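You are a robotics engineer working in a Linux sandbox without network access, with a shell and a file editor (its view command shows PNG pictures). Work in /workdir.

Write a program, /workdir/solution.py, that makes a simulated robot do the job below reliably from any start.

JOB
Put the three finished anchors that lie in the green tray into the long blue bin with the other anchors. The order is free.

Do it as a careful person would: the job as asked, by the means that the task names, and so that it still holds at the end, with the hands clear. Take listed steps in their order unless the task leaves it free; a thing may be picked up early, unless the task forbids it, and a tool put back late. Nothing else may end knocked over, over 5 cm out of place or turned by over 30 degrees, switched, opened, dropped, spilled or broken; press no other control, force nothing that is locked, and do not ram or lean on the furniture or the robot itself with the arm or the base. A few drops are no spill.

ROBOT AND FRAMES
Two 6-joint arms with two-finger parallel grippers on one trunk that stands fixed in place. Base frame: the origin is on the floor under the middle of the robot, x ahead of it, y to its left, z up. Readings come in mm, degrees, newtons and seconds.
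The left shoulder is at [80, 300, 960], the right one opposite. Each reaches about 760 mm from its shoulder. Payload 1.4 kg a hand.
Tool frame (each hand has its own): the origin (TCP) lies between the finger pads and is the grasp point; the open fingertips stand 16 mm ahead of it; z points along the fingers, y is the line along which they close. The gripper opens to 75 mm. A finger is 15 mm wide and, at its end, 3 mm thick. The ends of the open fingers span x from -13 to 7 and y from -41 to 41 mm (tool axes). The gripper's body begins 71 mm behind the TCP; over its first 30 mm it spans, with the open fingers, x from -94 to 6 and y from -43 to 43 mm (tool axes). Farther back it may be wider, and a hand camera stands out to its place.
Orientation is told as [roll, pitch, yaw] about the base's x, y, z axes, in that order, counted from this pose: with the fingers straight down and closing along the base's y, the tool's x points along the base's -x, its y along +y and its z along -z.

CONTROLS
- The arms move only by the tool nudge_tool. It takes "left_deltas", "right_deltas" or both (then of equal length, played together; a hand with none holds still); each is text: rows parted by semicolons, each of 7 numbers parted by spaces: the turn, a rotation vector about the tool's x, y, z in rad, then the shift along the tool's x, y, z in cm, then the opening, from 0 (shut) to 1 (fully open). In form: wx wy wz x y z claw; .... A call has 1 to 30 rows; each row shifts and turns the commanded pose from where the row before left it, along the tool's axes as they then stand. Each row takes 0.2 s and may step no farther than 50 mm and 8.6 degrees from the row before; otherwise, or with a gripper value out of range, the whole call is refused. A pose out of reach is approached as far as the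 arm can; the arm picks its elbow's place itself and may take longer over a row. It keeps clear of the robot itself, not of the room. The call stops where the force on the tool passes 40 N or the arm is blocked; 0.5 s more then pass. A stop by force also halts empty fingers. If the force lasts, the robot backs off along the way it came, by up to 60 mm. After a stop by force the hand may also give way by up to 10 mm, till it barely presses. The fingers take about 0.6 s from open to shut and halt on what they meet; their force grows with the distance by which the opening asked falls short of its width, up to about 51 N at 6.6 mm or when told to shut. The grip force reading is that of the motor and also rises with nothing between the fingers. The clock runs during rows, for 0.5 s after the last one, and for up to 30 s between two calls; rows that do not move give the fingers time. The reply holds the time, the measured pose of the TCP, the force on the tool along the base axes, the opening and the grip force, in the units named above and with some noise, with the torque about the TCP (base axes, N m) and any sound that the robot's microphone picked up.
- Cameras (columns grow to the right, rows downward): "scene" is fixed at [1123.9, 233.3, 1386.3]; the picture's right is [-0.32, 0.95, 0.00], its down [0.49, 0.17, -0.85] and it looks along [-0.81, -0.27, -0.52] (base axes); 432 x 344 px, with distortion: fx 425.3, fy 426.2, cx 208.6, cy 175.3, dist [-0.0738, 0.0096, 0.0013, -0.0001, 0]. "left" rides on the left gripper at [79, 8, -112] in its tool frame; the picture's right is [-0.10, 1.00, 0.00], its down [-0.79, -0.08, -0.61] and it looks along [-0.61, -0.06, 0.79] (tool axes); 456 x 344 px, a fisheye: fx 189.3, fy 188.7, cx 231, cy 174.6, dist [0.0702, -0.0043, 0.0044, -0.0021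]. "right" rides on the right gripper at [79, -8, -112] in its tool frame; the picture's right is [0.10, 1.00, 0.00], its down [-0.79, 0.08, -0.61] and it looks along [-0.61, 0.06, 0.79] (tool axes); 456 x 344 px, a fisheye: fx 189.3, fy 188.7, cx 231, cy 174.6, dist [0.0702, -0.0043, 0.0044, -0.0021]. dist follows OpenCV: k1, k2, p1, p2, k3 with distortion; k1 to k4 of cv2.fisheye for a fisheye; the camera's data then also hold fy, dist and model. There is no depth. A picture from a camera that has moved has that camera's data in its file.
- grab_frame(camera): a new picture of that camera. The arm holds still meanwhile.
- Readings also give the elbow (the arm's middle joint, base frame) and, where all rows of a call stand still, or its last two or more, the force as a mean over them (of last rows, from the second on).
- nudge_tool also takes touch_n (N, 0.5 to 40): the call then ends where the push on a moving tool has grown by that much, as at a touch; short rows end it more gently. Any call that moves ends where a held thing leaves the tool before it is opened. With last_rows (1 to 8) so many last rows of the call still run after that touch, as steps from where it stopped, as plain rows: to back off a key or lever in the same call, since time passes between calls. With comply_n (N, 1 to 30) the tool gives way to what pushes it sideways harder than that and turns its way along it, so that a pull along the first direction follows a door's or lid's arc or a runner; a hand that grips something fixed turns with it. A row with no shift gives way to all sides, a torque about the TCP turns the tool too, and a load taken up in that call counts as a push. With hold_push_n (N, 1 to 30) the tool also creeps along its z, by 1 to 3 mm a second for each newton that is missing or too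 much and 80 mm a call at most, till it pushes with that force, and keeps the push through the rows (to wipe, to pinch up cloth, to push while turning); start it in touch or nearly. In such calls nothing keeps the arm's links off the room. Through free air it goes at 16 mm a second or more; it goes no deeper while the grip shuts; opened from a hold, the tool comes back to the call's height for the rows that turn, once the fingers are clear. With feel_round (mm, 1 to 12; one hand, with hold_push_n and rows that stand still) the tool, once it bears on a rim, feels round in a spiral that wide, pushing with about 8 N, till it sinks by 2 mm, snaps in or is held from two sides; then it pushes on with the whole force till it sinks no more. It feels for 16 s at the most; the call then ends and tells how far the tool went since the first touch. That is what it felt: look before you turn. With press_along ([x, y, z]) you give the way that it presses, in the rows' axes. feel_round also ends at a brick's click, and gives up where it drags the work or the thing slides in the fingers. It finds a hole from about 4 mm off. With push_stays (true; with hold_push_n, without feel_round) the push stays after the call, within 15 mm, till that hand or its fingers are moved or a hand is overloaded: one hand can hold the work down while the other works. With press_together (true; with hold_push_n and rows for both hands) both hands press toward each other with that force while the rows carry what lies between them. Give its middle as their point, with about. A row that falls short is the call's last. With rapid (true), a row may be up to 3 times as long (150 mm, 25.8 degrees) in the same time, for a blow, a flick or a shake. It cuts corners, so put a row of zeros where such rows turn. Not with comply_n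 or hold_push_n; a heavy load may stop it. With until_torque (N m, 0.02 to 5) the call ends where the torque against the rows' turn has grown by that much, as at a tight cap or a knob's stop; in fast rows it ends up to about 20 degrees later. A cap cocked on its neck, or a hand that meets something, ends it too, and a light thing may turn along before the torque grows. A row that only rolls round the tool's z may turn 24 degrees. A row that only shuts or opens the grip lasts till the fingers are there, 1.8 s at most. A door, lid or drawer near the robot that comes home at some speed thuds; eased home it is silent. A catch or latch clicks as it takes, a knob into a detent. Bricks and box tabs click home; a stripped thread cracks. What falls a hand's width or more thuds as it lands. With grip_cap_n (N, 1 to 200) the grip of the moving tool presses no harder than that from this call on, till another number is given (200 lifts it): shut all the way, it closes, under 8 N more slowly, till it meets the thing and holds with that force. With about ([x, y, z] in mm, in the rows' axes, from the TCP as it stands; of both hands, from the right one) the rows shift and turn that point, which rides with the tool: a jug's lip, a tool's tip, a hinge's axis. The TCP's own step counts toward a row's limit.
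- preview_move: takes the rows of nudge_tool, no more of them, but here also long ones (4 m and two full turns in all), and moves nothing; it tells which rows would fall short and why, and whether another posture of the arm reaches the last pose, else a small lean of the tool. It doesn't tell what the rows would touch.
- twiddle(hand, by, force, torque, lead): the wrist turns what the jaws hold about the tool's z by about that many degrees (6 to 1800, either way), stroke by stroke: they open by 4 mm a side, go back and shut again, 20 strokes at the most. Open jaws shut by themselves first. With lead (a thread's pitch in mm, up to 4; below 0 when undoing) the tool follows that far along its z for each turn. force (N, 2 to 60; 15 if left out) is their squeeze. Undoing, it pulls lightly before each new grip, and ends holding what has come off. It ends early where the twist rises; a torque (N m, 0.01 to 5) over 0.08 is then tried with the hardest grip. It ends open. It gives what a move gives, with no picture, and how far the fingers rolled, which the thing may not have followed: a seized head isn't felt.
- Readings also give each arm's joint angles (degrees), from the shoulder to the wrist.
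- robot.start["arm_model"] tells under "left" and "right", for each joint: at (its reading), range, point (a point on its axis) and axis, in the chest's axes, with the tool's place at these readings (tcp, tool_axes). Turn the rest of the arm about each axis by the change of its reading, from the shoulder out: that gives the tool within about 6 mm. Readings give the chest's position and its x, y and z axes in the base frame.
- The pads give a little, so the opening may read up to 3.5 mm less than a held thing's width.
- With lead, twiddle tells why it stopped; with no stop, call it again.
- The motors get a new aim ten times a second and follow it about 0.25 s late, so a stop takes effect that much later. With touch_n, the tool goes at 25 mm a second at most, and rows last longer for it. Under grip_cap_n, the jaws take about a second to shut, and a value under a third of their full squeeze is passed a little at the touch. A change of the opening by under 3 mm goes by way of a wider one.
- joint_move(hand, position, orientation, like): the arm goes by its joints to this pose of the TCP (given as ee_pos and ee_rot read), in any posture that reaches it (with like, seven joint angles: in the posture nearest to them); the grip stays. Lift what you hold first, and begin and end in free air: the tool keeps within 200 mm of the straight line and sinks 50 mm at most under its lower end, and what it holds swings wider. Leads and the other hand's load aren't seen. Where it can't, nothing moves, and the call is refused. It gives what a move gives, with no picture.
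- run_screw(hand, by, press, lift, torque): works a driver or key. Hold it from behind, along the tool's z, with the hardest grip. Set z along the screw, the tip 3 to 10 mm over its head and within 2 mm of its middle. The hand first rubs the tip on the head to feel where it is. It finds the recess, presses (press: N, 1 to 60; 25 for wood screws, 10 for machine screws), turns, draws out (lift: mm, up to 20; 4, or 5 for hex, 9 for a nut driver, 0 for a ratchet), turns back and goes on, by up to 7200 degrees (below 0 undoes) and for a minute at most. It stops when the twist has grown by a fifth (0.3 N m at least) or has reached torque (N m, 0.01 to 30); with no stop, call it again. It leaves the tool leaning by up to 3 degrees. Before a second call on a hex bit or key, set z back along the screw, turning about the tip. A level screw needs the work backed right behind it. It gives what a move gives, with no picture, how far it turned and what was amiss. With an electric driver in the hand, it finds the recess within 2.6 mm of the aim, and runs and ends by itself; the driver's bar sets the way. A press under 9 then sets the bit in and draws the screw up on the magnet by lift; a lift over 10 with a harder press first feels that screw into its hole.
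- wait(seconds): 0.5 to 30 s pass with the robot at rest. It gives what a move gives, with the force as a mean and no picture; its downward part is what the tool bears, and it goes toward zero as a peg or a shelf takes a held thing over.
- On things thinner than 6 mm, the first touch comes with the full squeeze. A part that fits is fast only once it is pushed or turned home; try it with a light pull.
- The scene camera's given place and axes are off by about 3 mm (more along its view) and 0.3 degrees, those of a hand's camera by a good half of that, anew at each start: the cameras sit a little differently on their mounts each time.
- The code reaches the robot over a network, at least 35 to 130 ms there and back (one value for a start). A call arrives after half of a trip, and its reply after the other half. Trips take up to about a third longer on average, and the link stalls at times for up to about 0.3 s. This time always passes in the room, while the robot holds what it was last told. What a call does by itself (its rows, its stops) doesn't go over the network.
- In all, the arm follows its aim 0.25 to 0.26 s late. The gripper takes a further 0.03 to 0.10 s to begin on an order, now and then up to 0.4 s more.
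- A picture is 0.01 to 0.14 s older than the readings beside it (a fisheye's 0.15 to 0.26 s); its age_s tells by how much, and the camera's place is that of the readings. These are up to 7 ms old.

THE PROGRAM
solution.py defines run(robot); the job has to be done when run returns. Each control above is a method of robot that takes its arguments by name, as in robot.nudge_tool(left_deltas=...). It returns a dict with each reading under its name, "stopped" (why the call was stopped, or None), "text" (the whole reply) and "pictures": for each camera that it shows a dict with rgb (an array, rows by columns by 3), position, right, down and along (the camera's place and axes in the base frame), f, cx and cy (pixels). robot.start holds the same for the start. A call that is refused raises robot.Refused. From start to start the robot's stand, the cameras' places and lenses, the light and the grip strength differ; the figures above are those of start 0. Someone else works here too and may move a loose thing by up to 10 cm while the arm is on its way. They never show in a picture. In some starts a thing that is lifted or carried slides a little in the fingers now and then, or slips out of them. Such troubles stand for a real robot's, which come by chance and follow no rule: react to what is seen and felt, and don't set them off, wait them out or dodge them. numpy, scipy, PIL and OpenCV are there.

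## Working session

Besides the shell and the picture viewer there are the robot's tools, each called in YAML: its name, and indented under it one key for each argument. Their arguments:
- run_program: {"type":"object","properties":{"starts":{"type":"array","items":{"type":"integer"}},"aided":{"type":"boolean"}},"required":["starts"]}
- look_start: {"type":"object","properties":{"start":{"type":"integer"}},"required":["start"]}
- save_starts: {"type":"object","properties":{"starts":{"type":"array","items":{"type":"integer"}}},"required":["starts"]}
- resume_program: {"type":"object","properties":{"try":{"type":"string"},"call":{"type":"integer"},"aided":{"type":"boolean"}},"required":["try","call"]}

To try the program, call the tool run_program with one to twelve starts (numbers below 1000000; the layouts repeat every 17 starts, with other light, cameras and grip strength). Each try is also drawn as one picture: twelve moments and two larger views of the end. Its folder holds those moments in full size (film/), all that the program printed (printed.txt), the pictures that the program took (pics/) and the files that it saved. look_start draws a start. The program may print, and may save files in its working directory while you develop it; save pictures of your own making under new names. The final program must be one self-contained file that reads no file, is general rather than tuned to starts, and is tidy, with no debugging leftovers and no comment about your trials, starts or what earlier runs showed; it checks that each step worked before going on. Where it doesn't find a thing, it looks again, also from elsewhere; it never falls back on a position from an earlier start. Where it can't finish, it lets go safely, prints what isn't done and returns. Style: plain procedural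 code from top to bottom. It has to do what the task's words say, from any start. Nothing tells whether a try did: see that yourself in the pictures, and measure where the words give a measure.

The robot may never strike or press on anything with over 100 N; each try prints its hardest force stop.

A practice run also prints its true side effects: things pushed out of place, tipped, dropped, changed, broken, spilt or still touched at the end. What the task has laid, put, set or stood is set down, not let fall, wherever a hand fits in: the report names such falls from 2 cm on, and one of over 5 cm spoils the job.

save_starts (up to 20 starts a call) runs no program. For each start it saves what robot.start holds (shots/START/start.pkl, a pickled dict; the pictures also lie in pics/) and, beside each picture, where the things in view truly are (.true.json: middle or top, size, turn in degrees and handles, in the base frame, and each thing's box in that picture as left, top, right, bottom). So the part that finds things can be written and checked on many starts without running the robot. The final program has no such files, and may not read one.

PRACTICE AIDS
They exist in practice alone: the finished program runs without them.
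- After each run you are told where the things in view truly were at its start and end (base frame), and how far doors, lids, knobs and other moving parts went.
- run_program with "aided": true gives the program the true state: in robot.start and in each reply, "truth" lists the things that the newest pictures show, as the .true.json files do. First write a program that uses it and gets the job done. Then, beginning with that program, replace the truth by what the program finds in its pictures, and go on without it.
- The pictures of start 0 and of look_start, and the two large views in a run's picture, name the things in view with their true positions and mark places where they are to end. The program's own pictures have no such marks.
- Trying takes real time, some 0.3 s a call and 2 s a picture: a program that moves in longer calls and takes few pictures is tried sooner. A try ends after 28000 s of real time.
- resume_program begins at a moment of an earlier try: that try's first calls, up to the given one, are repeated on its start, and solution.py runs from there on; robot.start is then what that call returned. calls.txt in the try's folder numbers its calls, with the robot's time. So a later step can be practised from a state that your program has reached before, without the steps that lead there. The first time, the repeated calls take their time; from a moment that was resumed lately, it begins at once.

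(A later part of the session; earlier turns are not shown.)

```bash
cd /workdir/dev; ls; cat build.sh; wc -l part*.py; cat part1.py
```

```text
ana.py
big.png
build.sh
cam.py
devwrap.py
feel.py
gt.py
hands.png
hook_fall.py
kin.py
lib0.py
mont.py
part1.py
part2.py
part3.py
part4.py
proto_left.py
scene_a.png
scene_b.png
sol.py
t1.py
t10.py
t11.py
t12.py
t2.py
t3.py
t4.py
t5.py
t6.py
t7.py
t8.py
t9.py
truth.py
v.png
view.py
#!/bin/bash
cd /workdir/dev
cat part[0-9].py > sol.py
if [ "$1" = dev ]; then cat sol.py devwrap.py $2 > ../solution.py; fi
if [ "$1" = final ]; then cp sol.py ../solution.py; fi
  241 part1.py
  112 part2.py
  155 part3.py
  273 part4.py
  781 total
"""Put the three finished anchors from the green tray into the blue bin.

The tray lies before the left arm and the bin before the right one. So the left hand lays
each anchor on a bare patch of the table, and the right hand sets it on the heap in the bin.
Lengths are in mm, angles in degrees, places in the base frame.
"""
from itertools import product
from types import SimpleNamespace

import cv2
import numpy as np
from scipy import ndimage
from scipy.spatial.transform import Rotation

ANCHORS = 3
ANCHOR_LENGTH, ANCHOR_WIDTH, ANCHOR_RISE = 75.0, 16.0, 11.0
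TRAY_HALF, TRAY_HEIGHT = np.array([130.0, 80.0]), 16.0
BIN_HALF, BIN_HEIGHT, RIM_RADIUS = np.array([141.0, 60.0]), 109.0, 2.5
FULL_OPENING, TIP_LENGTH = 75.0, 16.0
CELL = 2.0          # side of a cell in the views from above
FEEL_STEP = 3.0     # how far the hand is told to sink between two readings
STRIDE = 25.0       # longest step of a move
OPENINGS = (44.0, 32.0, 58.0)
LIGHT_GRIP = 3.0
BIN_PLACES = (-55.0, -15.0, 20.0)
RIM_VIEWPOINT = np.array([-72.0, 0.0, 52.0])    # from here the hand's camera sees the bin's near end
JOINT_MARGINS = np.array([5, 5, 0, 22, 5, 5, 6])
SIDES = {"left": 1, "right": -1}
UP = np.array([0.0, 0.0, 1.0])
FINGERS_DOWN = np.diag([-1.0, 1.0, -1.0])


# ---------------------------------------------------------------- geometry

def turn(vector):
    """Rotation matrix of a rotation vector in degrees."""
    return Rotation.from_rotvec(vector, degrees=True).as_matrix()


def heading(angle):
    return np.array([np.cos(np.radians(angle)), np.sin(np.radians(angle)), 0.0])


def bearing(vector):
    return float(np.degrees(np.arctan2(vector[1], vector[0])))


def fold(angle):
    """The angle of a line, brought within a quarter turn of zero."""
    return (angle + 90.0) % 180.0 - 90.0


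def at_height(point, z):
    return np.array([point[0], point[1], z], float)


def tool_axes(yaw, tilt=0.0, roll=0.0):
    """Fingers down, tilted to point toward the heading yaw, and rolled about that heading."""
    return turn([0, 0, yaw]) @ turn([roll, 0, 0]) @ turn([0, -tilt, 0]) @ FINGERS_DOWN


def gap_to(box, half, points):
    """Level distance of points from the outline of a box; negative inside it."""
    over = np.abs(((points - box.centre) @ box.axes)[..., :2]) - half
    return np.linalg.norm(np.maximum(over, 0), axis=-1) + np.minimum(over.max(axis=-1), 0)


# ---------------------------------------------------------------- pictures

def camera_axes(pic):
    return np.column_stack([pic["right"], pic["down"], pic["along"]])


def project(pic, points):
    x, y, z = np.moveaxis((points - pic["position"]) @ camera_axes(pic), -1, 0)
    k = pic["dist"]
    if pic["model"] == "fisheye":
        r = np.hypot(x, y) + 1e-9
        t = np.arctan2(r, z)
        scale = t * (1 + k[0] * t**2 + k[1] * t**4 + k[2] * t**6 + k[3] * t**8) / r
        u, v = x * scale, y * scale
        valid = t < 1.05
    else:
        x, y = x / np.maximum(z, 1.0), y / np.maximum(z, 1.0)
        r2 = x * x + y * y
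        scale = 1 + k[0] * r2 + k[1] * r2**2 + k[4] * r2**3
        u = x * scale + 2 * k[2] * x * y + k[3] * (r2 + 2 * x * x)
        v = y * scale + k[2] * (r2 + 2 * y * y) + 2 * k[3] * x * y
        valid = r2 < 1.5
    return np.where(valid, pic["f"] * u + pic["cx"], -9), np.where(valid, pic["fy"] * v + pic["cy"], -9)


def cast(pic, pixels, z):
    """Where the rays of pixels meet the level plane at height z."""
    lens = np.array([[pic["f"], 0, pic["cx"]], [0, pic["fy"], pic["cy"]], [0, 0, 1]])
    undistort = cv2.fisheye.undistortPoints if pic["model"] == "fisheye" else cv2.undistortPoints
    flat = undistort(np.asarray(pixels, float).reshape(-1, 1, 2), lens, np.asarray(pic["dist"], float))
    rays = np.column_stack([flat.reshape(-1, 2), np.ones(len(flat))]) @ camera_axes(pic).T
    return pic["position"] + rays * ((z - pic["position"][2]) / np.minimum(rays[:, 2:], -0.05))


def sample(pic, image, points):
    """Values of an image at an array of places, and whether the picture shows these."""
    u, v = project(pic, points)
    u, v = np.float32(u), np.float32(v)
    seen = (u > 0) & (v > 0) & (u < image.shape[1] - 1) & (v < image.shape[0] - 1)
    if "hidden" in pic:
        seen &= cv2.remap(pic["hidden"], u, v, cv2.INTER_NEAREST) == 0
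    return cv2.remap(image, u, v, cv2.INTER_LINEAR, borderMode=cv2.BORDER_REPLICATE), seen


def log_colours(pic):
    return np.log(cv2.GaussianBlur(pic["rgb"].astype(np.float32), (0, 0), 0.6) + 8)


def blueness(pic):
    rgb = cv2.GaussianBlur(pic["rgb"].astype(np.float32), (0, 0), 0.5)
    total = rgb.sum(axis=2)
    lack_of_red = rgb[..., 1] + rgb[..., 2] - 2 * rgb[..., 0]
    return (rgb[..., 2] > rgb[..., 1]) * lack_of_red / (total + 0.25 * float(np.median(total)) + 10)


def level_grid(centre, half, step):
    """Places on a level square; the first index runs along x, the second along y."""
    ticks = np.arange(-round(half / step), round(half / step) + 1) * step
    x, y = np.meshgrid(ticks, ticks, indexing="ij")
    return centre + np.stack([x, y, 0 * x], axis=-1)


def disc(diameter):
    size = int(diameter) | 1
    return cv2.getStructuringElement(cv2.MORPH_ELLIPSE, (size, size))


def largest_hull(mask):
    """Convex outline of the largest patch of a mask, or None."""
    count, labels, stats, _ = cv2.connectedComponentsWithStats(mask.astype(np.uint8))
    if count < 2 or stats[1:, cv2.CC_STAT_AREA].max() < 80:
        return None
    return cv2.convexHull(cv2.findNonZero(np.uint8(labels == 1 + np.argmax(stats[1:, cv2.CC_STAT_AREA]))))


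def box_from_outline(pic, hull, half, z=None):
    """A level rectangle from its outline in a picture; without z, its known size gives its height."""
    eye = pic["position"]
    plane = eye[2] - 500 if z is None else z
    (x, y), size, angle = cv2.minAreaRect(cast(pic, hull, plane)[:, :2].astype(np.float32))
    if min(size) < 10:
        return None
    yaw = fold(angle if size[0] > size[1] else angle + 90)
    scale = 2 * half.sum() / sum(size) if z is None else 1.0
    misfit = np.abs(np.array([max(size), min(size)]) * scale / (2 * half) - 1).max()
    return SimpleNamespace(centre=eye + scale * (np.array([x, y, plane]) - eye), axes=turn([0, 0, yaw]),
                           misfit=misfit)


# ---------------------------------------------------------------- finding the tray and the bin

def find_tray(pic, table=None):
    red, green, blue = np.moveaxis(log_colours(pic), -1, 0)
    mask = (green - red > 0.24) & (green > blue) & (green > np.log(25))
    hull = largest_hull(cv2.morphologyEx(np.uint8(mask), cv2.MORPH_CLOSE, disc(3)))
    if hull is None:
        return None
    tray = box_from_outline(pic, hull, TRAY_HALF + 1.7, None if table is None else table + 0.7 * TRAY_HEIGHT)
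    return tray if tray is not None and tray.misfit < 0.2 else None


def rim_outline():
    """Points on the bin's slightly bulging rim, with their inward normals, in the bin's own axes."""
    points, normals = [], []
    for side in (-1, 1):
        for t in np.linspace(-0.88, 0.88, 23):
            points.append([t * BIN_HALF[0], side * (BIN_HALF[1] + 1 - 5 * t * t), 0])
            normals.append([0, -side, 0])
        for t in np.linspace(-0.7, 0.7, 11):
            points.append([side * (BIN_HALF[0] - 3 * t * t), t * BIN_HALF[1], 0])
            normals.append([-side, 0, 0])
    return np.array(points), np.array(normals, float)


def fit_rim(pic, guess, pivot, shift_spread, turn_spread):
    """Move a guess of the bin till its rim lies on the edge between the blue piping and the lining."""
    blue = blueness(pic)
    outline, normals = rim_outline()
    centre, axes = guess.centre, guess.axes
    prior = np.diag(1.0 / np.r_[shift_spread, np.radians(turn_spread)] ** 2)
    total = np.zeros(6)
    for reach in (32, 22, 14, 8, 6):
        points, inward = centre + outline @ axes.T, normals @ axes.T
        across = np.cross(np.cross(inward, axes[:, 2]), points - pic["position"])
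        across *= (np.sign(np.sum(across * inward, axis=1)) / np.linalg.norm(across, axis=1))[:, None]
        offsets = np.arange(-reach - 6, reach + 6.1, 0.5)
        profile, inside = sample(pic, blue, points[:, None] + offsets[:, None] * across[:, None])
        profile = np.clip(profile, 0.1, 0.55)
        edge = -ndimage.gaussian_filter1d(profile, 3, axis=1, order=1)
        edge *= (ndimage.maximum_filter1d(profile, 17, axis=1) > 0.3) * ndimage.minimum_filter1d(inside, 9, axis=1)
        best = np.argmax(edge * np.exp(-0.5 * (offsets / (reach + 2.0)) ** 2), axis=1)
        seen = edge[np.arange(len(best)), best] > 0.012
        miss = offsets[best] - RIM_RADIUS
        slopes = np.hstack([across, np.cross(points - pivot, across)])
        step = np.zeros(6)
        for width in (reach, reach / 2, reach / 3, reach / 3):
            weight = seen / (1 + ((miss - slopes @ step) / width) ** 2) ** 2 / 9.0
            step = np.linalg.solve(slopes.T @ (weight[:, None] * slopes) + prior,
                                   slopes.T @ (weight * miss) - prior @ total)
        total += step
        spin = turn(np.degrees(step[3:]))
        centre, axes = pivot + spin @ (centre - pivot) + step[:3], spin @ axes
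    fits = seen & (np.abs(miss - slopes @ step) < 4.5)
    sides = [np.sum(fits & (normals[:, 1] == side)) for side in (-1, 1)]
    if min(sides) < 5 or fits.sum() < 18 or fits.sum() - sum(sides) < 4:
        return None
    return SimpleNamespace(centre=centre, axes=axes)


def find_bin(pic, table, height_spread=0.1):
    """The bin as its rim's middle and axes, the first along its length."""
    blue = blueness(pic)
    hull = largest_hull(blue > 0.42)
    if hull is None:
        return None
    step = 4.0
    places = level_grid(cast(pic, hull.mean(axis=0), table + BIN_HEIGHT)[0], 320, step)
    view, inside = sample(pic, np.clip(blue, 0.15, 0.5), places)
    view = cv2.GaussianBlur(np.where(inside, view, np.float32(0.25)), (0, 0), 1.0)
    outline, normals = rim_outline()
    best, guess = 0.06, None
    for yaw in range(-90, 90, 4):
        axes = turn([0, 0, yaw])
        kernel = np.zeros((81, 81), np.float32)
        for inset, weight in ((0, 1.0), (14, -1.0)):
            cells = np.rint((outline + inset * normals) @ axes.T / step).astype(int) + 40
            np.add.at(kernel, (cells[:, 0], cells[:, 1]), weight / len(outline))
        score = cv2.filter2D(view, -1, kernel)
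        peak = np.unravel_index(np.argmax(score), score.shape)
        if score[peak] > best:
            best, guess = score[peak], SimpleNamespace(centre=places[peak], axes=axes)
    if guess is None:
        return None
    return fit_rim(pic, guess, guess.centre, [40, 40, height_spread], [0.01, 0.01, 10])
```

```bash
cd /workdir/dev; cat part2.py part3.py
```

```text
# ---------------------------------------------------------------- finding the anchors

def own_hand_mask(pic, tcp, axes, opening):
    """The part of a hand camera's picture that its own fingers and gripper hide."""
    mask = np.zeros(pic["rgb"].shape[:2], np.uint8)
    inner = opening / 2 - 2
    parts = [[(x, side * (inner + y), z) for z, xs, thick in ((19, (-12, 8), 6), (-62, (-30, 18), 20))
              for x in xs for y in (0, thick)] for side in (-1, 1)]
    parts.append([(x, y, z) for x, z in ((-94, -62), (10, -62), (10, -110)) for y in (-60, 0, 60)])
    for corners in parts:
        local = (tcp + np.array(corners, float) @ axes.T - pic["position"]) @ camera_axes(pic)
        radius = np.hypot(local[:, 0], local[:, 1])
        pixels = local[:, :2] * (pic["f"] * 1.04 * np.arctan2(radius, local[:, 2]) / radius)[:, None]
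        cv2.fillConvexPoly(mask, cv2.convexHull(np.int32(pixels + [pic["cx"], pic["cy"]])), 1)
    return mask


def narrow_excess(image, seen):
    """By how much narrow things exceed their surroundings, from the places that are seen."""
    lowest = cv2.erode(np.where(seen, image, np.float32(9)), disc(41 / CELL))
    excess = image - cv2.dilate(np.where(seen, lowest, np.float32(-9)), disc(41 / CELL))
    return excess - np.median(excess[seen]) if seen.any() else 0 * image


def steel_map(pic, places):
    """How much places look like steel on the green tray or on the cloth (0 to 1), and which are seen."""
    colours, seen = sample(pic, log_colours(pic), places)
    seen &= sample(pic, blueness(pic), places)[0] < 0.45
    red, green, blue = np.moveaxis(cv2.GaussianBlur(colours, (0, 0), 0.8), -1, 0)
    on_tray = narrow_excess(blue - green, seen) / 0.15
    by_tray = cv2.dilate(np.uint8(seen & (green > blue) & (green - red > 0.2)), disc(14 / CELL))
    on_cloth = np.maximum(narrow_excess(green - red, seen) / 0.1, (narrow_excess(green, seen) - 0.3) / 0.25)
    return np.float32(np.clip(np.maximum(on_tray, on_cloth * (1 - by_tray)), 0, 1) * seen), seen


def bar_kernels(yaw):
    """Masks of an anchor's core and of the strips beside it."""
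    cells = level_grid(np.zeros(3), 44, CELL) @ turn([0, 0, yaw])
    along, across = np.abs(cells[..., 0]), np.abs(cells[..., 1])
    reach = np.clip((ANCHOR_LENGTH / 2 - along) / CELL + 0.5, 0, 1)
    core, flanks = reach * np.clip(3 - across / CELL, 0, 1), reach * np.clip(2 - np.abs(across - 17) / CELL, 0, 1)
    return [np.float32(kernel / kernel.sum()) for kernel in (core, flanks)]


def measure_bar(steel, seen, corner, centre, yaw):
    """Middle, direction and length of the bar that lies near a first guess."""
    along, across = np.arange(-56.0, 57.0), np.arange(-20.0, 21.0)
    core, flanks = np.abs(across) <= 5, np.abs(across) >= 15
    for _ in range(3):
        points = centre + along[:, None, None] * heading(yaw) + across[:, None] * heading(yaw + 90)
        cells = np.moveaxis((points - corner)[..., :2] / CELL, -1, 0)
        strip, known = (ndimage.map_coordinates(np.float32(image), cells, order=1) for image in (steel, seen))
        beside = strip[:, flanks].sum(axis=1) / (known[:, flanks].sum(axis=1) + 1)
        profile = ndimage.gaussian_filter1d(np.clip(strip[:, core].mean(axis=1) - beside, 0, 1), 1.5)
        gain = np.r_[0, np.cumsum(profile - 0.45 * np.median(profile[np.abs(along) < 30]))]
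        last = int(np.argmax(gain - np.minimum.accumulate(gain)))
        first = int(np.argmin(gain[:last + 1]))
        if last - first < 20:
            return None
        body = strip[first:last] * (np.abs(across) <= 12)
        offsets = body @ across / (body.sum(axis=1) + 1e-3)
        middle = (along[first] + along[last - 1]) / 2
        slope, offset = np.polyfit(along[first:last] - middle, offsets, 1, w=profile[first:last] + 1e-3)
        centre = centre + middle * heading(yaw) + offset * heading(yaw + 90)
        yaw += np.degrees(np.arctan(slope))
    return SimpleNamespace(centre=centre, yaw=fold(yaw), length=float(last - first))


def find_bars(pic, places, allowed):
    """Steel bars of about an anchor's size that lie on the level of the places, the clearest first."""
    steel, seen = steel_map(pic, places)
    yaws = np.arange(-90, 90, 7.5)
    kernels = [bar_kernels(yaw) for yaw in yaws]
    shares = [np.maximum(cv2.filter2D(np.float32(seen), -1, flanks), 0.3) for _, flanks in kernels]
    bars = []
    for _ in range(6):
        scores = allowed * np.array([cv2.filter2D(steel, -1, core) - cv2.filter2D(steel, -1, flanks) / share
                                     for (core, flanks), share in zip(kernels, shares)])
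        best, *peak = np.unravel_index(np.argmax(scores), scores.shape)
        if scores.max() < 0.42:
            break
        guess = SimpleNamespace(centre=places[tuple(peak)], yaw=yaws[best])
        bar = measure_bar(steel, seen, places[0, 0], guess.centre, guess.yaw)
        steel[distance_to(bar or guess, places) < 11] = 0
        if bar is not None:
            ray = bar.centre - pic["position"]
            bar.length -= 0.4 * ANCHOR_WIDTH * abs(ray @ heading(bar.yaw) / ray[2])
            bar.score = float(scores.max())
            bars.append(bar)
    return bars


def distance_to(anchor, points):
    """Level distance of points from an anchor's axis."""
    local = np.abs((points - anchor.centre) @ turn([0, 0, anchor.yaw]))
    return np.hypot(np.maximum(local[..., 0] - ANCHOR_LENGTH / 2, 0), local[..., 1])


def bare_room(pic, places, tray):
    """For each place on the table, how far the bare cloth reaches around it."""
    colours, seen = sample(pic, log_colours(pic), places)
    colours = cv2.GaussianBlur(colours, (0, 0), 1.5)
    tint, light = np.diff(colours, axis=-1), colours[..., 1]
    smooth = seen & (cv2.morphologyEx(light, cv2.MORPH_GRADIENT, disc(5)) < 0.14)
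    around_tray = smooth & (np.abs(gap_to(tray, TRAY_HALF, places) - 45) < 20) & (tint[..., 1] > 0)
    if not around_tray.any():
        return np.zeros(seen.shape)
    bare = smooth & (np.abs(tint - np.median(tint[around_tray], axis=0)).max(axis=-1) < 0.07)
    specks = cv2.morphologyEx(np.uint8(~bare), cv2.MORPH_OPEN, disc(3))
    return ndimage.distance_transform_edt(np.pad(1 - specks, 1))[1:-1, 1:-1] * CELL


# ---------------------------------------------------------------- choosing a posture

def arm_pose(model, joints):
    """Place and axes of the tool in the chest's frame, and their slopes by the joints."""
    spin, shift, lines = np.eye(3), np.zeros(3), []
    for axis, point, change in zip(np.array(model["axis"]), np.array(model["point"]), joints - model["at"]):
        lines.append((spin @ axis, spin @ point + shift))
        step = cv2.Rodrigues(axis * np.radians(change))[0]
        spin, shift = spin @ step, shift + spin @ (point - step @ point)
    tcp = spin @ model["tcp"] + shift
    axes, points = np.array(lines).transpose(1, 0, 2)
    return tcp, spin @ np.transpose(model["tool_axes"]), np.vstack([np.cross(axes, tcp - points).T, 200 * axes.T])


def reaches(job, hand, position, angles):
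    """Whether the arm gets to a pose with its elbow bent and its joints clear of their limits."""
    model = job.robot.start["arm_model"][hand]
    chest = np.array(job.reading["chest axes"])
    goal, goal_axes = chest @ (position - job.reading["chest position"]), chest @ tool_axes(*angles)
    joints = np.array(model["at"], float)
    for _ in range(40):
        tcp, axes, slopes = arm_pose(model, joints)
        error = np.r_[goal - tcp, 200 * Rotation.from_matrix(goal_axes @ axes.T).as_rotvec()]
        if np.linalg.norm(error) < 0.5:
            low, high = np.transpose(model["range"])
            return bool(np.all((np.minimum(joints - low, high - joints) > JOINT_MARGINS) | (low == high)))
        step = np.degrees(slopes.T @ np.linalg.solve(slopes @ slopes.T + 100 * np.eye(6), error))
        joints += step * min(1.0, 15 / np.abs(step).max())
    return False


def hand_points():
    """Points all over the fingers, the gripper's body and the camera, in the tool's axes."""
    boxes = [((-13, 7), (-26, 26), (-30, 16)), ((-30, 10), (-32, 32), (-71, -30)), ((-94, 6), (-43, 43), (-101, -71)),
             ((-94, 20), (-55, 55), (-150, -101)), ((20, 100), (-30, 30), (-140, -98))]
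    grids = [np.meshgrid(*[np.linspace(low, high, 2 + (high - low) // 12) for low, high in box]) for box in boxes]
    return np.vstack([np.stack(grid, axis=-1).reshape(-1, 3) for grid in grids])


def clears_bin(job, position, angles):
    """Whether the hand can come straight down to a pose without touching the bin's walls."""
    points = position + hand_points() @ tool_axes(*angles).T
    low = points[points[:, 2] < job.bin.centre[2] + 8]
    return bool(np.all(np.abs(gap_to(job.bin, BIN_HALF, low)) > 10))


def grasp_posture(job, hand, anchor):
    """The easiest yaw, tilt and roll for gripping an anchor, and how awkward they are."""
    present = angles_of(pose(job, hand)[1])[0]
    options = []
    for yaw, skew, tilt, roll in product((anchor.yaw, anchor.yaw - np.copysign(180, anchor.yaw)), (0, -20, 20),
                                         (10, 0, 20, 30, 40), (0, -10, 10, -20, 20, -30, 30)):
        awkwardness = abs(tilt - 10) + 1.6 * abs(roll) + 1.2 * abs(skew)
        options.append((awkwardness + 0.05 * abs(yaw - present), awkwardness, (yaw + skew, tilt, roll)))
    grasp = at_height(anchor.centre, job.level[hand] + TIP_LENGTH)
    for _, awkwardness, angles in sorted(options):
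        if clears_bin(job, grasp, angles) and all(reaches(job, hand, grasp + rise * UP, angles) for rise in (0, 60)):
            return angles, awkwardness
    return None, np.inf


# ---------------------------------------------------------------- moving and sensing

def pose(job, hand):
    axes = Rotation.from_euler("xyz", job.reading[hand + "_ee_rot"], degrees=True).as_matrix() @ FINGERS_DOWN
    return np.array(job.reading[hand + "_ee_pos"], float), axes


def angles_of(axes):
    yaw, roll, pitch = Rotation.from_matrix(axes @ FINGERS_DOWN).as_euler("ZXY", degrees=True)
    return np.array([yaw, -pitch, roll])


def play(job, hand, steps, **options):
    """Run steps (turn and shift in the tool's axes); False if the robot stopped short."""
    claw = job.opening[hand] / FULL_OPENING
    rows = [" ".join(f"{value:.5f}" for value in (*spin, *shift / 10, claw)) for spin, shift in steps]
    for first in range(0, len(rows), 30):
        job.reading = job.robot.nudge_tool(**{hand + "_deltas": ";".join(rows[first:first + 30])}, **options)
        if job.reading["stopped"]:
            job.aim[hand] = pose(job, hand)[0]
            return False
    return True


def shift_by(job, hand, shift, angles=None):
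    """Shift the hand's aim along a straight line while it turns to the given yaw, tilt and roll."""
    start = angles_of(pose(job, hand)[1])
    change = np.zeros(3) if angles is None else np.array(angles) - start
    count = int(max(np.linalg.norm(shift) / STRIDE, np.abs(change).sum() / 7.5)) + 1
    frames = [tool_axes(*(start + change * i / count)) for i in range(count + 1)]
    job.aim[hand] = job.aim[hand] + shift
    return play(job, hand, [(Rotation.from_matrix(before.T @ after).as_rotvec(), shift @ before / count)
                            for before, after in zip(frames, frames[1:])])


def move_to(job, hand, position, angles=None):
    """Move to a place. The joints stick and then slip, so only half of their present lag is made up for."""
    job.aim[hand] = (job.aim[hand] + pose(job, hand)[0]) / 2
    return shift_by(job, hand, position - job.aim[hand], angles)


def rise_to(job, hand, z):
    """Lift till both the hand and its aim are at least that high."""
    for _ in range(4):
        lack = max(z - job.aim[hand][2], 0.6 * (z - pose(job, hand)[0][2]))
        if lack > 3 and not shift_by(job, hand, lack * UP):
            return False
    return True


def travel(job, hand, position, angles):
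    """Go up, across above the bin's rim and down again."""
    z = job.table + BIN_HEIGHT + 52
    return (rise_to(job, hand, z) and move_to(job, hand, at_height(position, max(z, position[2])), angles)
            and (position[2] >= z or move_to(job, hand, position)))


def park(job, hand):
    """Take the hand out to its side, where it hides nothing."""
    position = job.reading["chest position"] + np.array([310.0, 410.0 * SIDES[hand], -20.0])
    if job.table is not None:
        rise_to(job, hand, job.table + BIN_HEIGHT + 52)
    move_to(job, hand, position, (0, 5, 0))


def set_opening(job, hand, opening, **options):
    job.opening[hand] = opening
    play(job, hand, [(np.zeros(3), np.zeros(3))], **options)


def holds(job, hand):
    return job.opening[hand] == 0 and job.reading[hand + "_gripper_width"] > 6


def feel_down(job, hand, lowest, ease=True):
    """Sink in small steps till the hand no longer follows, then ease the push off. False if it met nothing."""
    heights = [pose(job, hand)[0][2]]
    while heights[-1] > lowest:
        if not shift_by(job, hand, -FEEL_STEP * UP):
            return False
        heights.append(pose(job, hand)[0][2])
        lags = FEEL_STEP + np.diff(heights)
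        if len(lags) > 3 and (lags[-3:].sum() > 6.5 or lags[2:].sum() > 16):
            return not ease or shift_by(job, hand, (min(lags[2:].sum(), 18) + 4) * UP)
    return False


def look(job, camera):
    pic = dict(job.robot.grab_frame(camera=camera)["pictures"][camera])
    if camera in SIDES:
        pic["hidden"] = own_hand_mask(pic, *pose(job, camera), job.reading[camera + "_gripper_width"])
    return pic
```

```bash
cd /workdir/dev; cat part4.py; cat devwrap.py; cat hook_fall.py
```

```text
# ---------------------------------------------------------------- surveying the table

def look_around(job, hand, target):
    """A picture of the table around a place, taken by a hand from well above it."""
    shoulder = job.reading["chest position"] + np.array(job.robot.start["arm_model"][hand]["point"][1])
    way = at_height(target - shoulder, 0)
    position = shoulder + heading(bearing(way)) * np.clip(np.linalg.norm(way) - 60, 330, 470) + 30 * UP
    angles = (bearing(way), 15, 0)
    if job.table is None:
        move_to(job, hand, position, angles)
    else:
        travel(job, hand, position, angles)
    return look(job, hand)


def find_workplace(job):
    """Find the table's height, the tray and the bin; the hands look for what the scene camera misses."""
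    pics = [job.first_view]
    for hand, y in ((None, 0), ("left", 200), ("right", -200), ("left", 0), ("right", 0)):
        if hand is not None:
            pics.append(look_around(job, hand, np.array([520.0, y, 0.0])))
            park(job, hand)
        for pic in pics:
            if job.tray is None:
                job.tray = find_tray(pic)
                job.table = job.tray and job.tray.centre[2] - 0.7 * TRAY_HEIGHT
        for pic in pics:
            job.bin = job.bin or (job.tray and find_bin(pic, job.table, height_spread=15))
        if job.bin is not None:
            job.table += 0.7 * (job.bin.centre[2] - BIN_HEIGHT - job.table)
            job.level = dict.fromkeys(SIDES, job.table)
            return True
    return False


def table_places(job, centre, half):
    return level_grid(at_height(centre, job.table + ANCHOR_RISE), half, CELL)


def loose_anchors(job, pic, places, with_table):
    """Anchors in the tray and, if asked, those that have turned up on the table since the start."""
    allowed = gap_to(job.tray, TRAY_HALF, places) < 0
    if with_table:
        old_steel = cv2.dilate(np.uint8(steel_map(job.first_view, places)[0] > 0.5), disc(14 / CELL))
        allowed |= (old_steel == 0) & (gap_to(job.bin, BIN_HALF, places) > 4)
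    return [bar for bar in find_bars(pic, places, allowed)
            if bar.score > 0.56 and 67 < bar.length < 98 and misses_at(job, bar) < 4]


def misses_at(job, anchor):
    return sum(np.linalg.norm((point - anchor.centre)[:2]) < 22 for point in job.misses)


def survey(job):
    """The anchors that are still to be put away, as far as they can be found."""
    job.view = look(job, "scene")
    job.tray = find_tray(job.view, job.table) or job.tray
    job.bin = find_bin(job.view, job.table) or job.bin
    anchors = loose_anchors(job, job.view, table_places(job, job.tray.centre, 190), False)
    if job.stowed + len(anchors) < ANCHORS:
        anchors = loose_anchors(job, job.view, table_places(job, (job.tray.centre + job.bin.centre) / 2, 380), True)
    if anchors or job.stowed >= ANCHORS:
        return anchors
    for target in job.last_places[::-1][:3] + [job.tray.centre, (job.tray.centre + job.bin.centre) / 2, job.bin.centre]:
        hand = "left" if target[1] > 80 else "right"
        anchors = loose_anchors(job, look_around(job, hand, target), table_places(job, target, 230), True)
        park(job, hand)
        if anchors:
            break
    return anchors


def finger_room(anchor, anchors):
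    """How far the other anchors are from the places where the fingers come down."""
    tips = anchor.centre + np.outer([-1, 1], heading(anchor.yaw + 90)) * OPENINGS[0] / 2
    return min([distance_to(other, tips).min() for other in anchors if other is not anchor] + [40])


def passing_place(job):
    """A bare place on the table, and a direction there, that suit both hands."""
    places = level_grid(at_height((job.tray.centre + job.bin.centre) / 2, job.table), 300, CELL)
    room = np.minimum(bare_room(job.view, places, job.tray), gap_to(job.bin, BIN_HALF, places) - 50)
    between_hands = job.reading["chest position"] + np.array([410.0, 0.0, 0.0])
    merit = np.minimum(room, 70) - 0.25 * np.linalg.norm((places - between_hands)[..., :2], axis=-1)
    merit[room < 35] = -np.inf
    while merit.max() > -np.inf:
        centre = places[np.unravel_index(np.argmax(merit), merit.shape)]
        for yaw in (0, 20, -20, 40, -40):
            spot = SimpleNamespace(centre=centre, yaw=yaw)
            if all(grasp_posture(job, hand, spot)[1] <= 10 for hand in SIDES):
                return spot
        merit[np.linalg.norm(places - centre, axis=-1) < 35] = -np.inf
    return None


# ---------------------------------------------------------------- picking and laying

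def sight(job, hand, expected, radius):
    """The anchor that the hand's camera sees near an expected one, or None."""
    tilt = angles_of(pose(job, hand)[1])[1]
    # The flatter the view, the more of the outline comes from the anchor's top.
    centre = at_height(expected.centre, job.level[hand] + ANCHOR_RISE + 0.25 * (tilt - 10))
    places = level_grid(centre, radius + 70, CELL)
    bars = find_bars(look(job, hand), places, np.linalg.norm(places - centre, axis=-1) < radius)
    bars = [bar for bar in bars if 52 < bar.length < 105]
    return min(bars, default=None,
               key=lambda bar: np.linalg.norm(bar.centre - centre) + 0.3 * abs(fold(bar.yaw - expected.yaw)))


def offset_from_hand(job, hand, anchor):
    """How far the anchor's middle lies from the grasp point, along and across the anchor."""
    return np.abs((anchor.centre - pose(job, hand)[0]) @ turn([0, 0, anchor.yaw]))[:2]


def straddle(job, hand, anchor):
    """Bring the open fingers down on both sides of an anchor, steering by the hand's camera."""
    angles = grasp_posture(job, hand, anchor)[0]
    if angles is None or not travel(job, hand, at_height(anchor.centre, job.level[hand] + 100), angles):
        return False
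    anchor = sight(job, hand, anchor, 55)
    angles = anchor and grasp_posture(job, hand, anchor)[0]
    if angles is None or not move_to(job, hand, at_height(anchor.centre, job.level[hand] + 70), angles):
        return False
    for _ in range(4):
        if not move_to(job, hand, at_height(anchor.centre, job.level[hand] + 50)):
            return False
        anchor = sight(job, hand, anchor, 30)
        if anchor is None:
            return False
        if np.all(offset_from_hand(job, hand, anchor) < (9, 5)):
            break
    for _ in range(3):
        if not (shift_by(job, hand, -8 * UP) and feel_down(job, hand, job.level[hand] - 25)):
            return False
        if abs(angles[2]) > 5:
            set_opening(job, hand, 26)
            feel_down(job, hand, job.level[hand] - 25)
        job.level[hand] = pose(job, hand)[0][2] - TIP_LENGTH - 1
        anchor = sight(job, hand, anchor, 35)
        if anchor is None:
            return False
        if np.all(offset_from_hand(job, hand, anchor) < (15, 13)):
            return True
        set_opening(job, hand, OPENINGS[0])
        rise_to(job, hand, job.level[hand] + 48)
        move_to(job, hand, at_height(anchor.centre, job.level[hand] + 40))
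    return False


def pick(job, hand, anchor):
    """Grip an anchor and lift it a little; True if it stays in the fingers."""
    job.last_places.append(anchor.centre)
    job.opening[hand] = OPENINGS[misses_at(job, anchor) % len(OPENINGS)]
    if straddle(job, hand, anchor):
        set_opening(job, hand, 0, grip_cap_n=200)
        if holds(job, hand) and job.reading[hand + "_gripper_width"] < 24:
            rise_to(job, hand, pose(job, hand)[0][2] + 48)
            if holds(job, hand):
                return True
        set_opening(job, hand, OPENINGS[0])
    job.misses.append(anchor.centre)
    return False


def lay_on_table(job, hand, spot):
    """Carry the held anchor low to a bare place and lay it down. Gives the anchor as it is seen to lie."""
    position, axes = pose(job, hand)
    _, tilt, roll = angles_of(axes)
    angles = (spot.yaw, tilt, roll)
    over = at_height(spot.centre, max(position[2], job.aim[hand][2]))
    if all(clears_bin(job, point, angles) for point in np.linspace(position, over, 8)):
        move_to(job, hand, over, angles)
    else:
        travel(job, hand, at_height(over, job.level[hand] + 60), angles)
    if holds(job, hand):
        move_to(job, hand, at_height(over, job.level[hand] + 36))
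        feel_down(job, hand, job.level[hand] - 25)
    carried = holds(job, hand)
    place = pose(job, hand)[0]
    job.last_places.append(place)
    set_opening(job, hand, OPENINGS[0])
    rise_to(job, hand, job.level[hand] + 90)
    return sight(job, hand, SimpleNamespace(centre=place, yaw=spot.yaw), 60) if carried else None


def bin_posture(job, tilt):
    """A place along the bin's middle line, and the yaw, tilt and roll with which the right hand fits in there."""
    line = job.bin.axes[:, 0]
    for along in np.roll(BIN_PLACES, -job.stowed):
        for lean in sorted((0, 10, 20), key=lambda lean: abs(lean - tilt)):
            top, angles = job.bin.centre + along * line, (bearing(line), lean, 0)
            if clears_bin(job, top - 55 * UP, angles) and all(
                    reaches(job, "right", top + rise * UP, angles) for rise in (-60, 30)):
                return along, angles
    return None, None


def hover_over_bin(job):
    """Bring the held anchor over its place in the bin, steering by the rim. Gives the rim's height, or None."""
    along, angles = bin_posture(job, angles_of(pose(job, "right")[1])[1])
    if along is None or not travel(job, "right", job.bin.centre + job.bin.axes @ RIM_VIEWPOINT, angles):
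        return None
    tcp = pose(job, "right")[0]
    rim = fit_rim(look(job, "right"), job.bin, tcp, [15, 15, 8], [4, 4, 4])
    if rim is None:
        return None
    top = tcp + job.bin.axes @ (np.array([along, 0, 0]) - (tcp - rim.centre) @ rim.axes)
    return top[2] if move_to(job, "right", top + 45 * UP) and move_to(job, "right", top + 5 * UP) else None


def lay_in_bin(job):
    """Set the anchor in the right hand down on the heap in the bin."""
    rim_height = hover_over_bin(job)
    if rim_height is None and holds(job, "right"):
        job.bin = find_bin(look(job, "scene"), job.table) or job.bin
        rim_height = hover_over_bin(job)
    if rim_height is not None and holds(job, "right"):
        feel_down(job, "right", rim_height - 75, ease=False)
    if rim_height is not None and holds(job, "right"):
        set_opening(job, "right", 0, grip_cap_n=LIGHT_GRIP)
        feel_down(job, "right", rim_height - 75, ease=False)
    position = pose(job, "right")[0]
    job.last_places.append(position)
    inside = gap_to(job.bin, BIN_HALF, position) < -20
    if not holds(job, "right"):
        job.slipped_in += inside
    elif inside and rim_height is not None and position[2] < rim_height:
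        set_opening(job, "right", 28)
        rise_to(job, "right", rim_height + 50)
        job.stowed += 1


def put_away(job, anchor):
    """Take one anchor to the bin, by way of the table if the right hand can't well reach it."""
    awkwardness = {hand: grasp_posture(job, hand, anchor)[1] for hand in SIDES}
    if awkwardness["right"] > max(10, awkwardness["left"]):
        spot = passing_place(job)
        if spot is None:
            job.misses.append(anchor.centre)
        anchor = lay_on_table(job, "left", spot) if spot is not None and pick(job, "left", anchor) else None
        park(job, "left")
    if anchor is not None:
        if pick(job, "right", anchor):
            lay_in_bin(job)
        if holds(job, "right"):
            lay_on_table(job, "right", anchor)
        park(job, "right")


def run(robot):
    job = SimpleNamespace(robot=robot, reading=robot.start, opening=dict.fromkeys(SIDES, OPENINGS[0]),
                          table=None, level=None, tray=None, bin=None, first_view=None, view=None,
                          stowed=0, slipped_in=0, misses=[], last_places=[])
    job.aim = {hand: pose(job, hand)[0] for hand in SIDES}
    for hand in SIDES:
        park(job, hand)
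    job.first_view = look(job, "scene")
    if not find_workplace(job):
        print("Not done: the tray and the bin were not both found, so no anchor was moved.")
        return
    anchors = survey(job)
    for _ in range(5 * ANCHORS):
        if not anchors:
            break
        put_away(job, max(anchors, key=lambda a: finger_room(a, anchors) + 10 * a.score - 15 * misses_at(job, a)))
        anchors = survey(job)
    missing = ANCHORS - job.stowed - job.slipped_in
    if anchors or missing > 0:
        print(f"Not done: {max(missing, len(anchors))} of the {ANCHORS} anchors did not get into the bin.")
    else:
        print(f"Done: {job.stowed} anchors set down in the bin, {ANCHORS - job.stowed} slipped into it.")


# ======================= development wrapper =======================
_run = run
def run(robot):
    import pickle, functools
    f = open('log.txt', 'w'); G = globals(); D = []; last = {'r': robot.start, 'T': robot.start.get('truth')}
    np.set_printoptions(suppress=True, precision=1, linewidth=220)
    def L(*a): print(*a, file=f, flush=True)
    def fmt(x):
        if isinstance(x, SimpleNamespace):
            if hasattr(x, 'robot'): return ''
            if hasattr(x, 'axes'): return f'box{x.centre} yaw {bearing(x.axes[:,0]):.0f} lean {np.degrees(np.arccos(min(1,x.axes[2,2]))):.1f}'
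            return f'<{x.centre} y{x.yaw:.0f} l{getattr(x,"length",0):.0f} s{getattr(x,"score",0):.2f}>'
        if isinstance(x, dict): return 'pic'
        if isinstance(x, (list, tuple)): return '[' + ' '.join(fmt(i) for i in x) + ']'
        if isinstance(x, np.ndarray) and x.size > 6: return 'arr'
        if isinstance(x, float): return f'{x:.1f}'
        return str(x)
    def tq(r, h):
        d = np.array(r[h + '_ee_pos']) - [80, 300 * SIDES[h], 960]; ax = heading(bearing(d + [20, 0, 0]) - 90)
        return (np.cross(d / 1000, r[h + '_contact_force']) + r[h + '_ft_torque']) @ ax
    _pk = G['park']
    def pk(job, hand): last['job'] = job; _pk(job, hand)
    G['park'] = pk
    class P:
        start = robot.start; Refused = robot.Refused
        def nudge_tool(self, **k):
            r = robot.nudge_tool(**k); h = 'left' if 'left_deltas' in k else 'right'; last['r'] = r
            snd = [l for l in r['text'].split('\n') if 'sound' in l.lower() or 'heard' in l.lower()]
            L('      .', h[0], r['clock'], r[h + '_ee_pos'], r[h + '_ee_rot'], 'F', r[h + '_contact_force'], 'w', r[h + '_gripper_width'], 'T %.2f' % tq(r, h), 'q', r[h + '_joint angles'][1], r[h + '_joint angles'][3], 'aim', last['job'].aim[h].round(), ('STOP ' + r['stopped']) if r['stopped'] else '', snd or '')
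            return r
        def grab_frame(self, camera):
            r = robot.grab_frame(camera=camera); rd = {k: v for k, v in last['r'].items() if k not in ('pictures', 'text', 'truth', 'arm_model')}
            D.append((camera, r['pictures'][camera], r.get('truth'), rd))
            if r.get('truth') is not None:
                L('    pic', len(D) - 1, camera, 'truth', [(t['centre'], t.get('tilt')) for t in r['truth'] if t['name'] == 'finished anchor' and 'centre' in t][:5])
            else: L('    pic', len(D) - 1, camera)
            return r
    def wrap(name):
        g = G[name]
        def w(*a, **k):
            if name in ('pick', 'lay_on_table', 'lay_in_bin', 'survey', 'feel_down'): L('==', name, *[fmt(x) for x in a])
            o = g(*a, **k); L('  >', name, *[fmt(x) for x in a if not isinstance(x, np.ndarray)][:3], '->', fmt(o)); return o
        G[name] = w
    for n in ('find_tray', 'find_bin', 'fit_rim', 'find_bars', 'survey', 'grasp_posture', 'bin_posture', 'passing_place', 'feel_down', 'pick', 'lay_on_table', 'lay_in_bin', 'hover_over_bin', 'offset_from_hand'):
        wrap(n)
    try:
        if 'HOOK' in G: HOOK(G, L)
        _run(P())
    finally:
        pickle.dump(D, open('D.pkl', 'wb'))

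def HOOK(G, L):
    so, rt, fd = G['set_opening'], G['rise_to'], G['feel_down']; st = {'known': [], 'b': None, 'first': None}
    def A(job):
        T = job.robot.grab_frame(camera='right')['truth']
        return [np.array([*t['centre'], t.get('tilt', 0)], float) for t in T if t['name'] == 'finished anchor' and 'centre' in t]
    def set_opening(job, hand, opening, **k):
        if hand == 'right' and k.get('grip_cap_n', 200) < 200: st['first'] = pose(job, hand)[0][2]
        if hand == 'right' and opening == 28:
            a = A(job); p = pose(job, hand)[0]; a.sort(key=lambda x: np.linalg.norm(x[:3] - p))
            st['b'] = (a[0], p); st['known'] += a[1:]
        so(job, hand, opening, **k)
    def rise_to(job, hand, z):
        o = rt(job, hand, z)
        if st['b'] is not None:
            b, p = st['b']; st['b'] = None
            a = [x for x in A(job) if all(np.linalg.norm(x[:3] - k[:3]) > 6 for k in st['known'])]
            if a:
                x = min(a, key=lambda x: np.linalg.norm(x[:2] - b[:2]))
                L('FALL first', st['first'], 'tcp', p[2], 'held', b, 'rest', x, 'fall', b[2] - x[2])
        return o
    G['set_opening'], G['rise_to'] = set_opening, rise_to
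```

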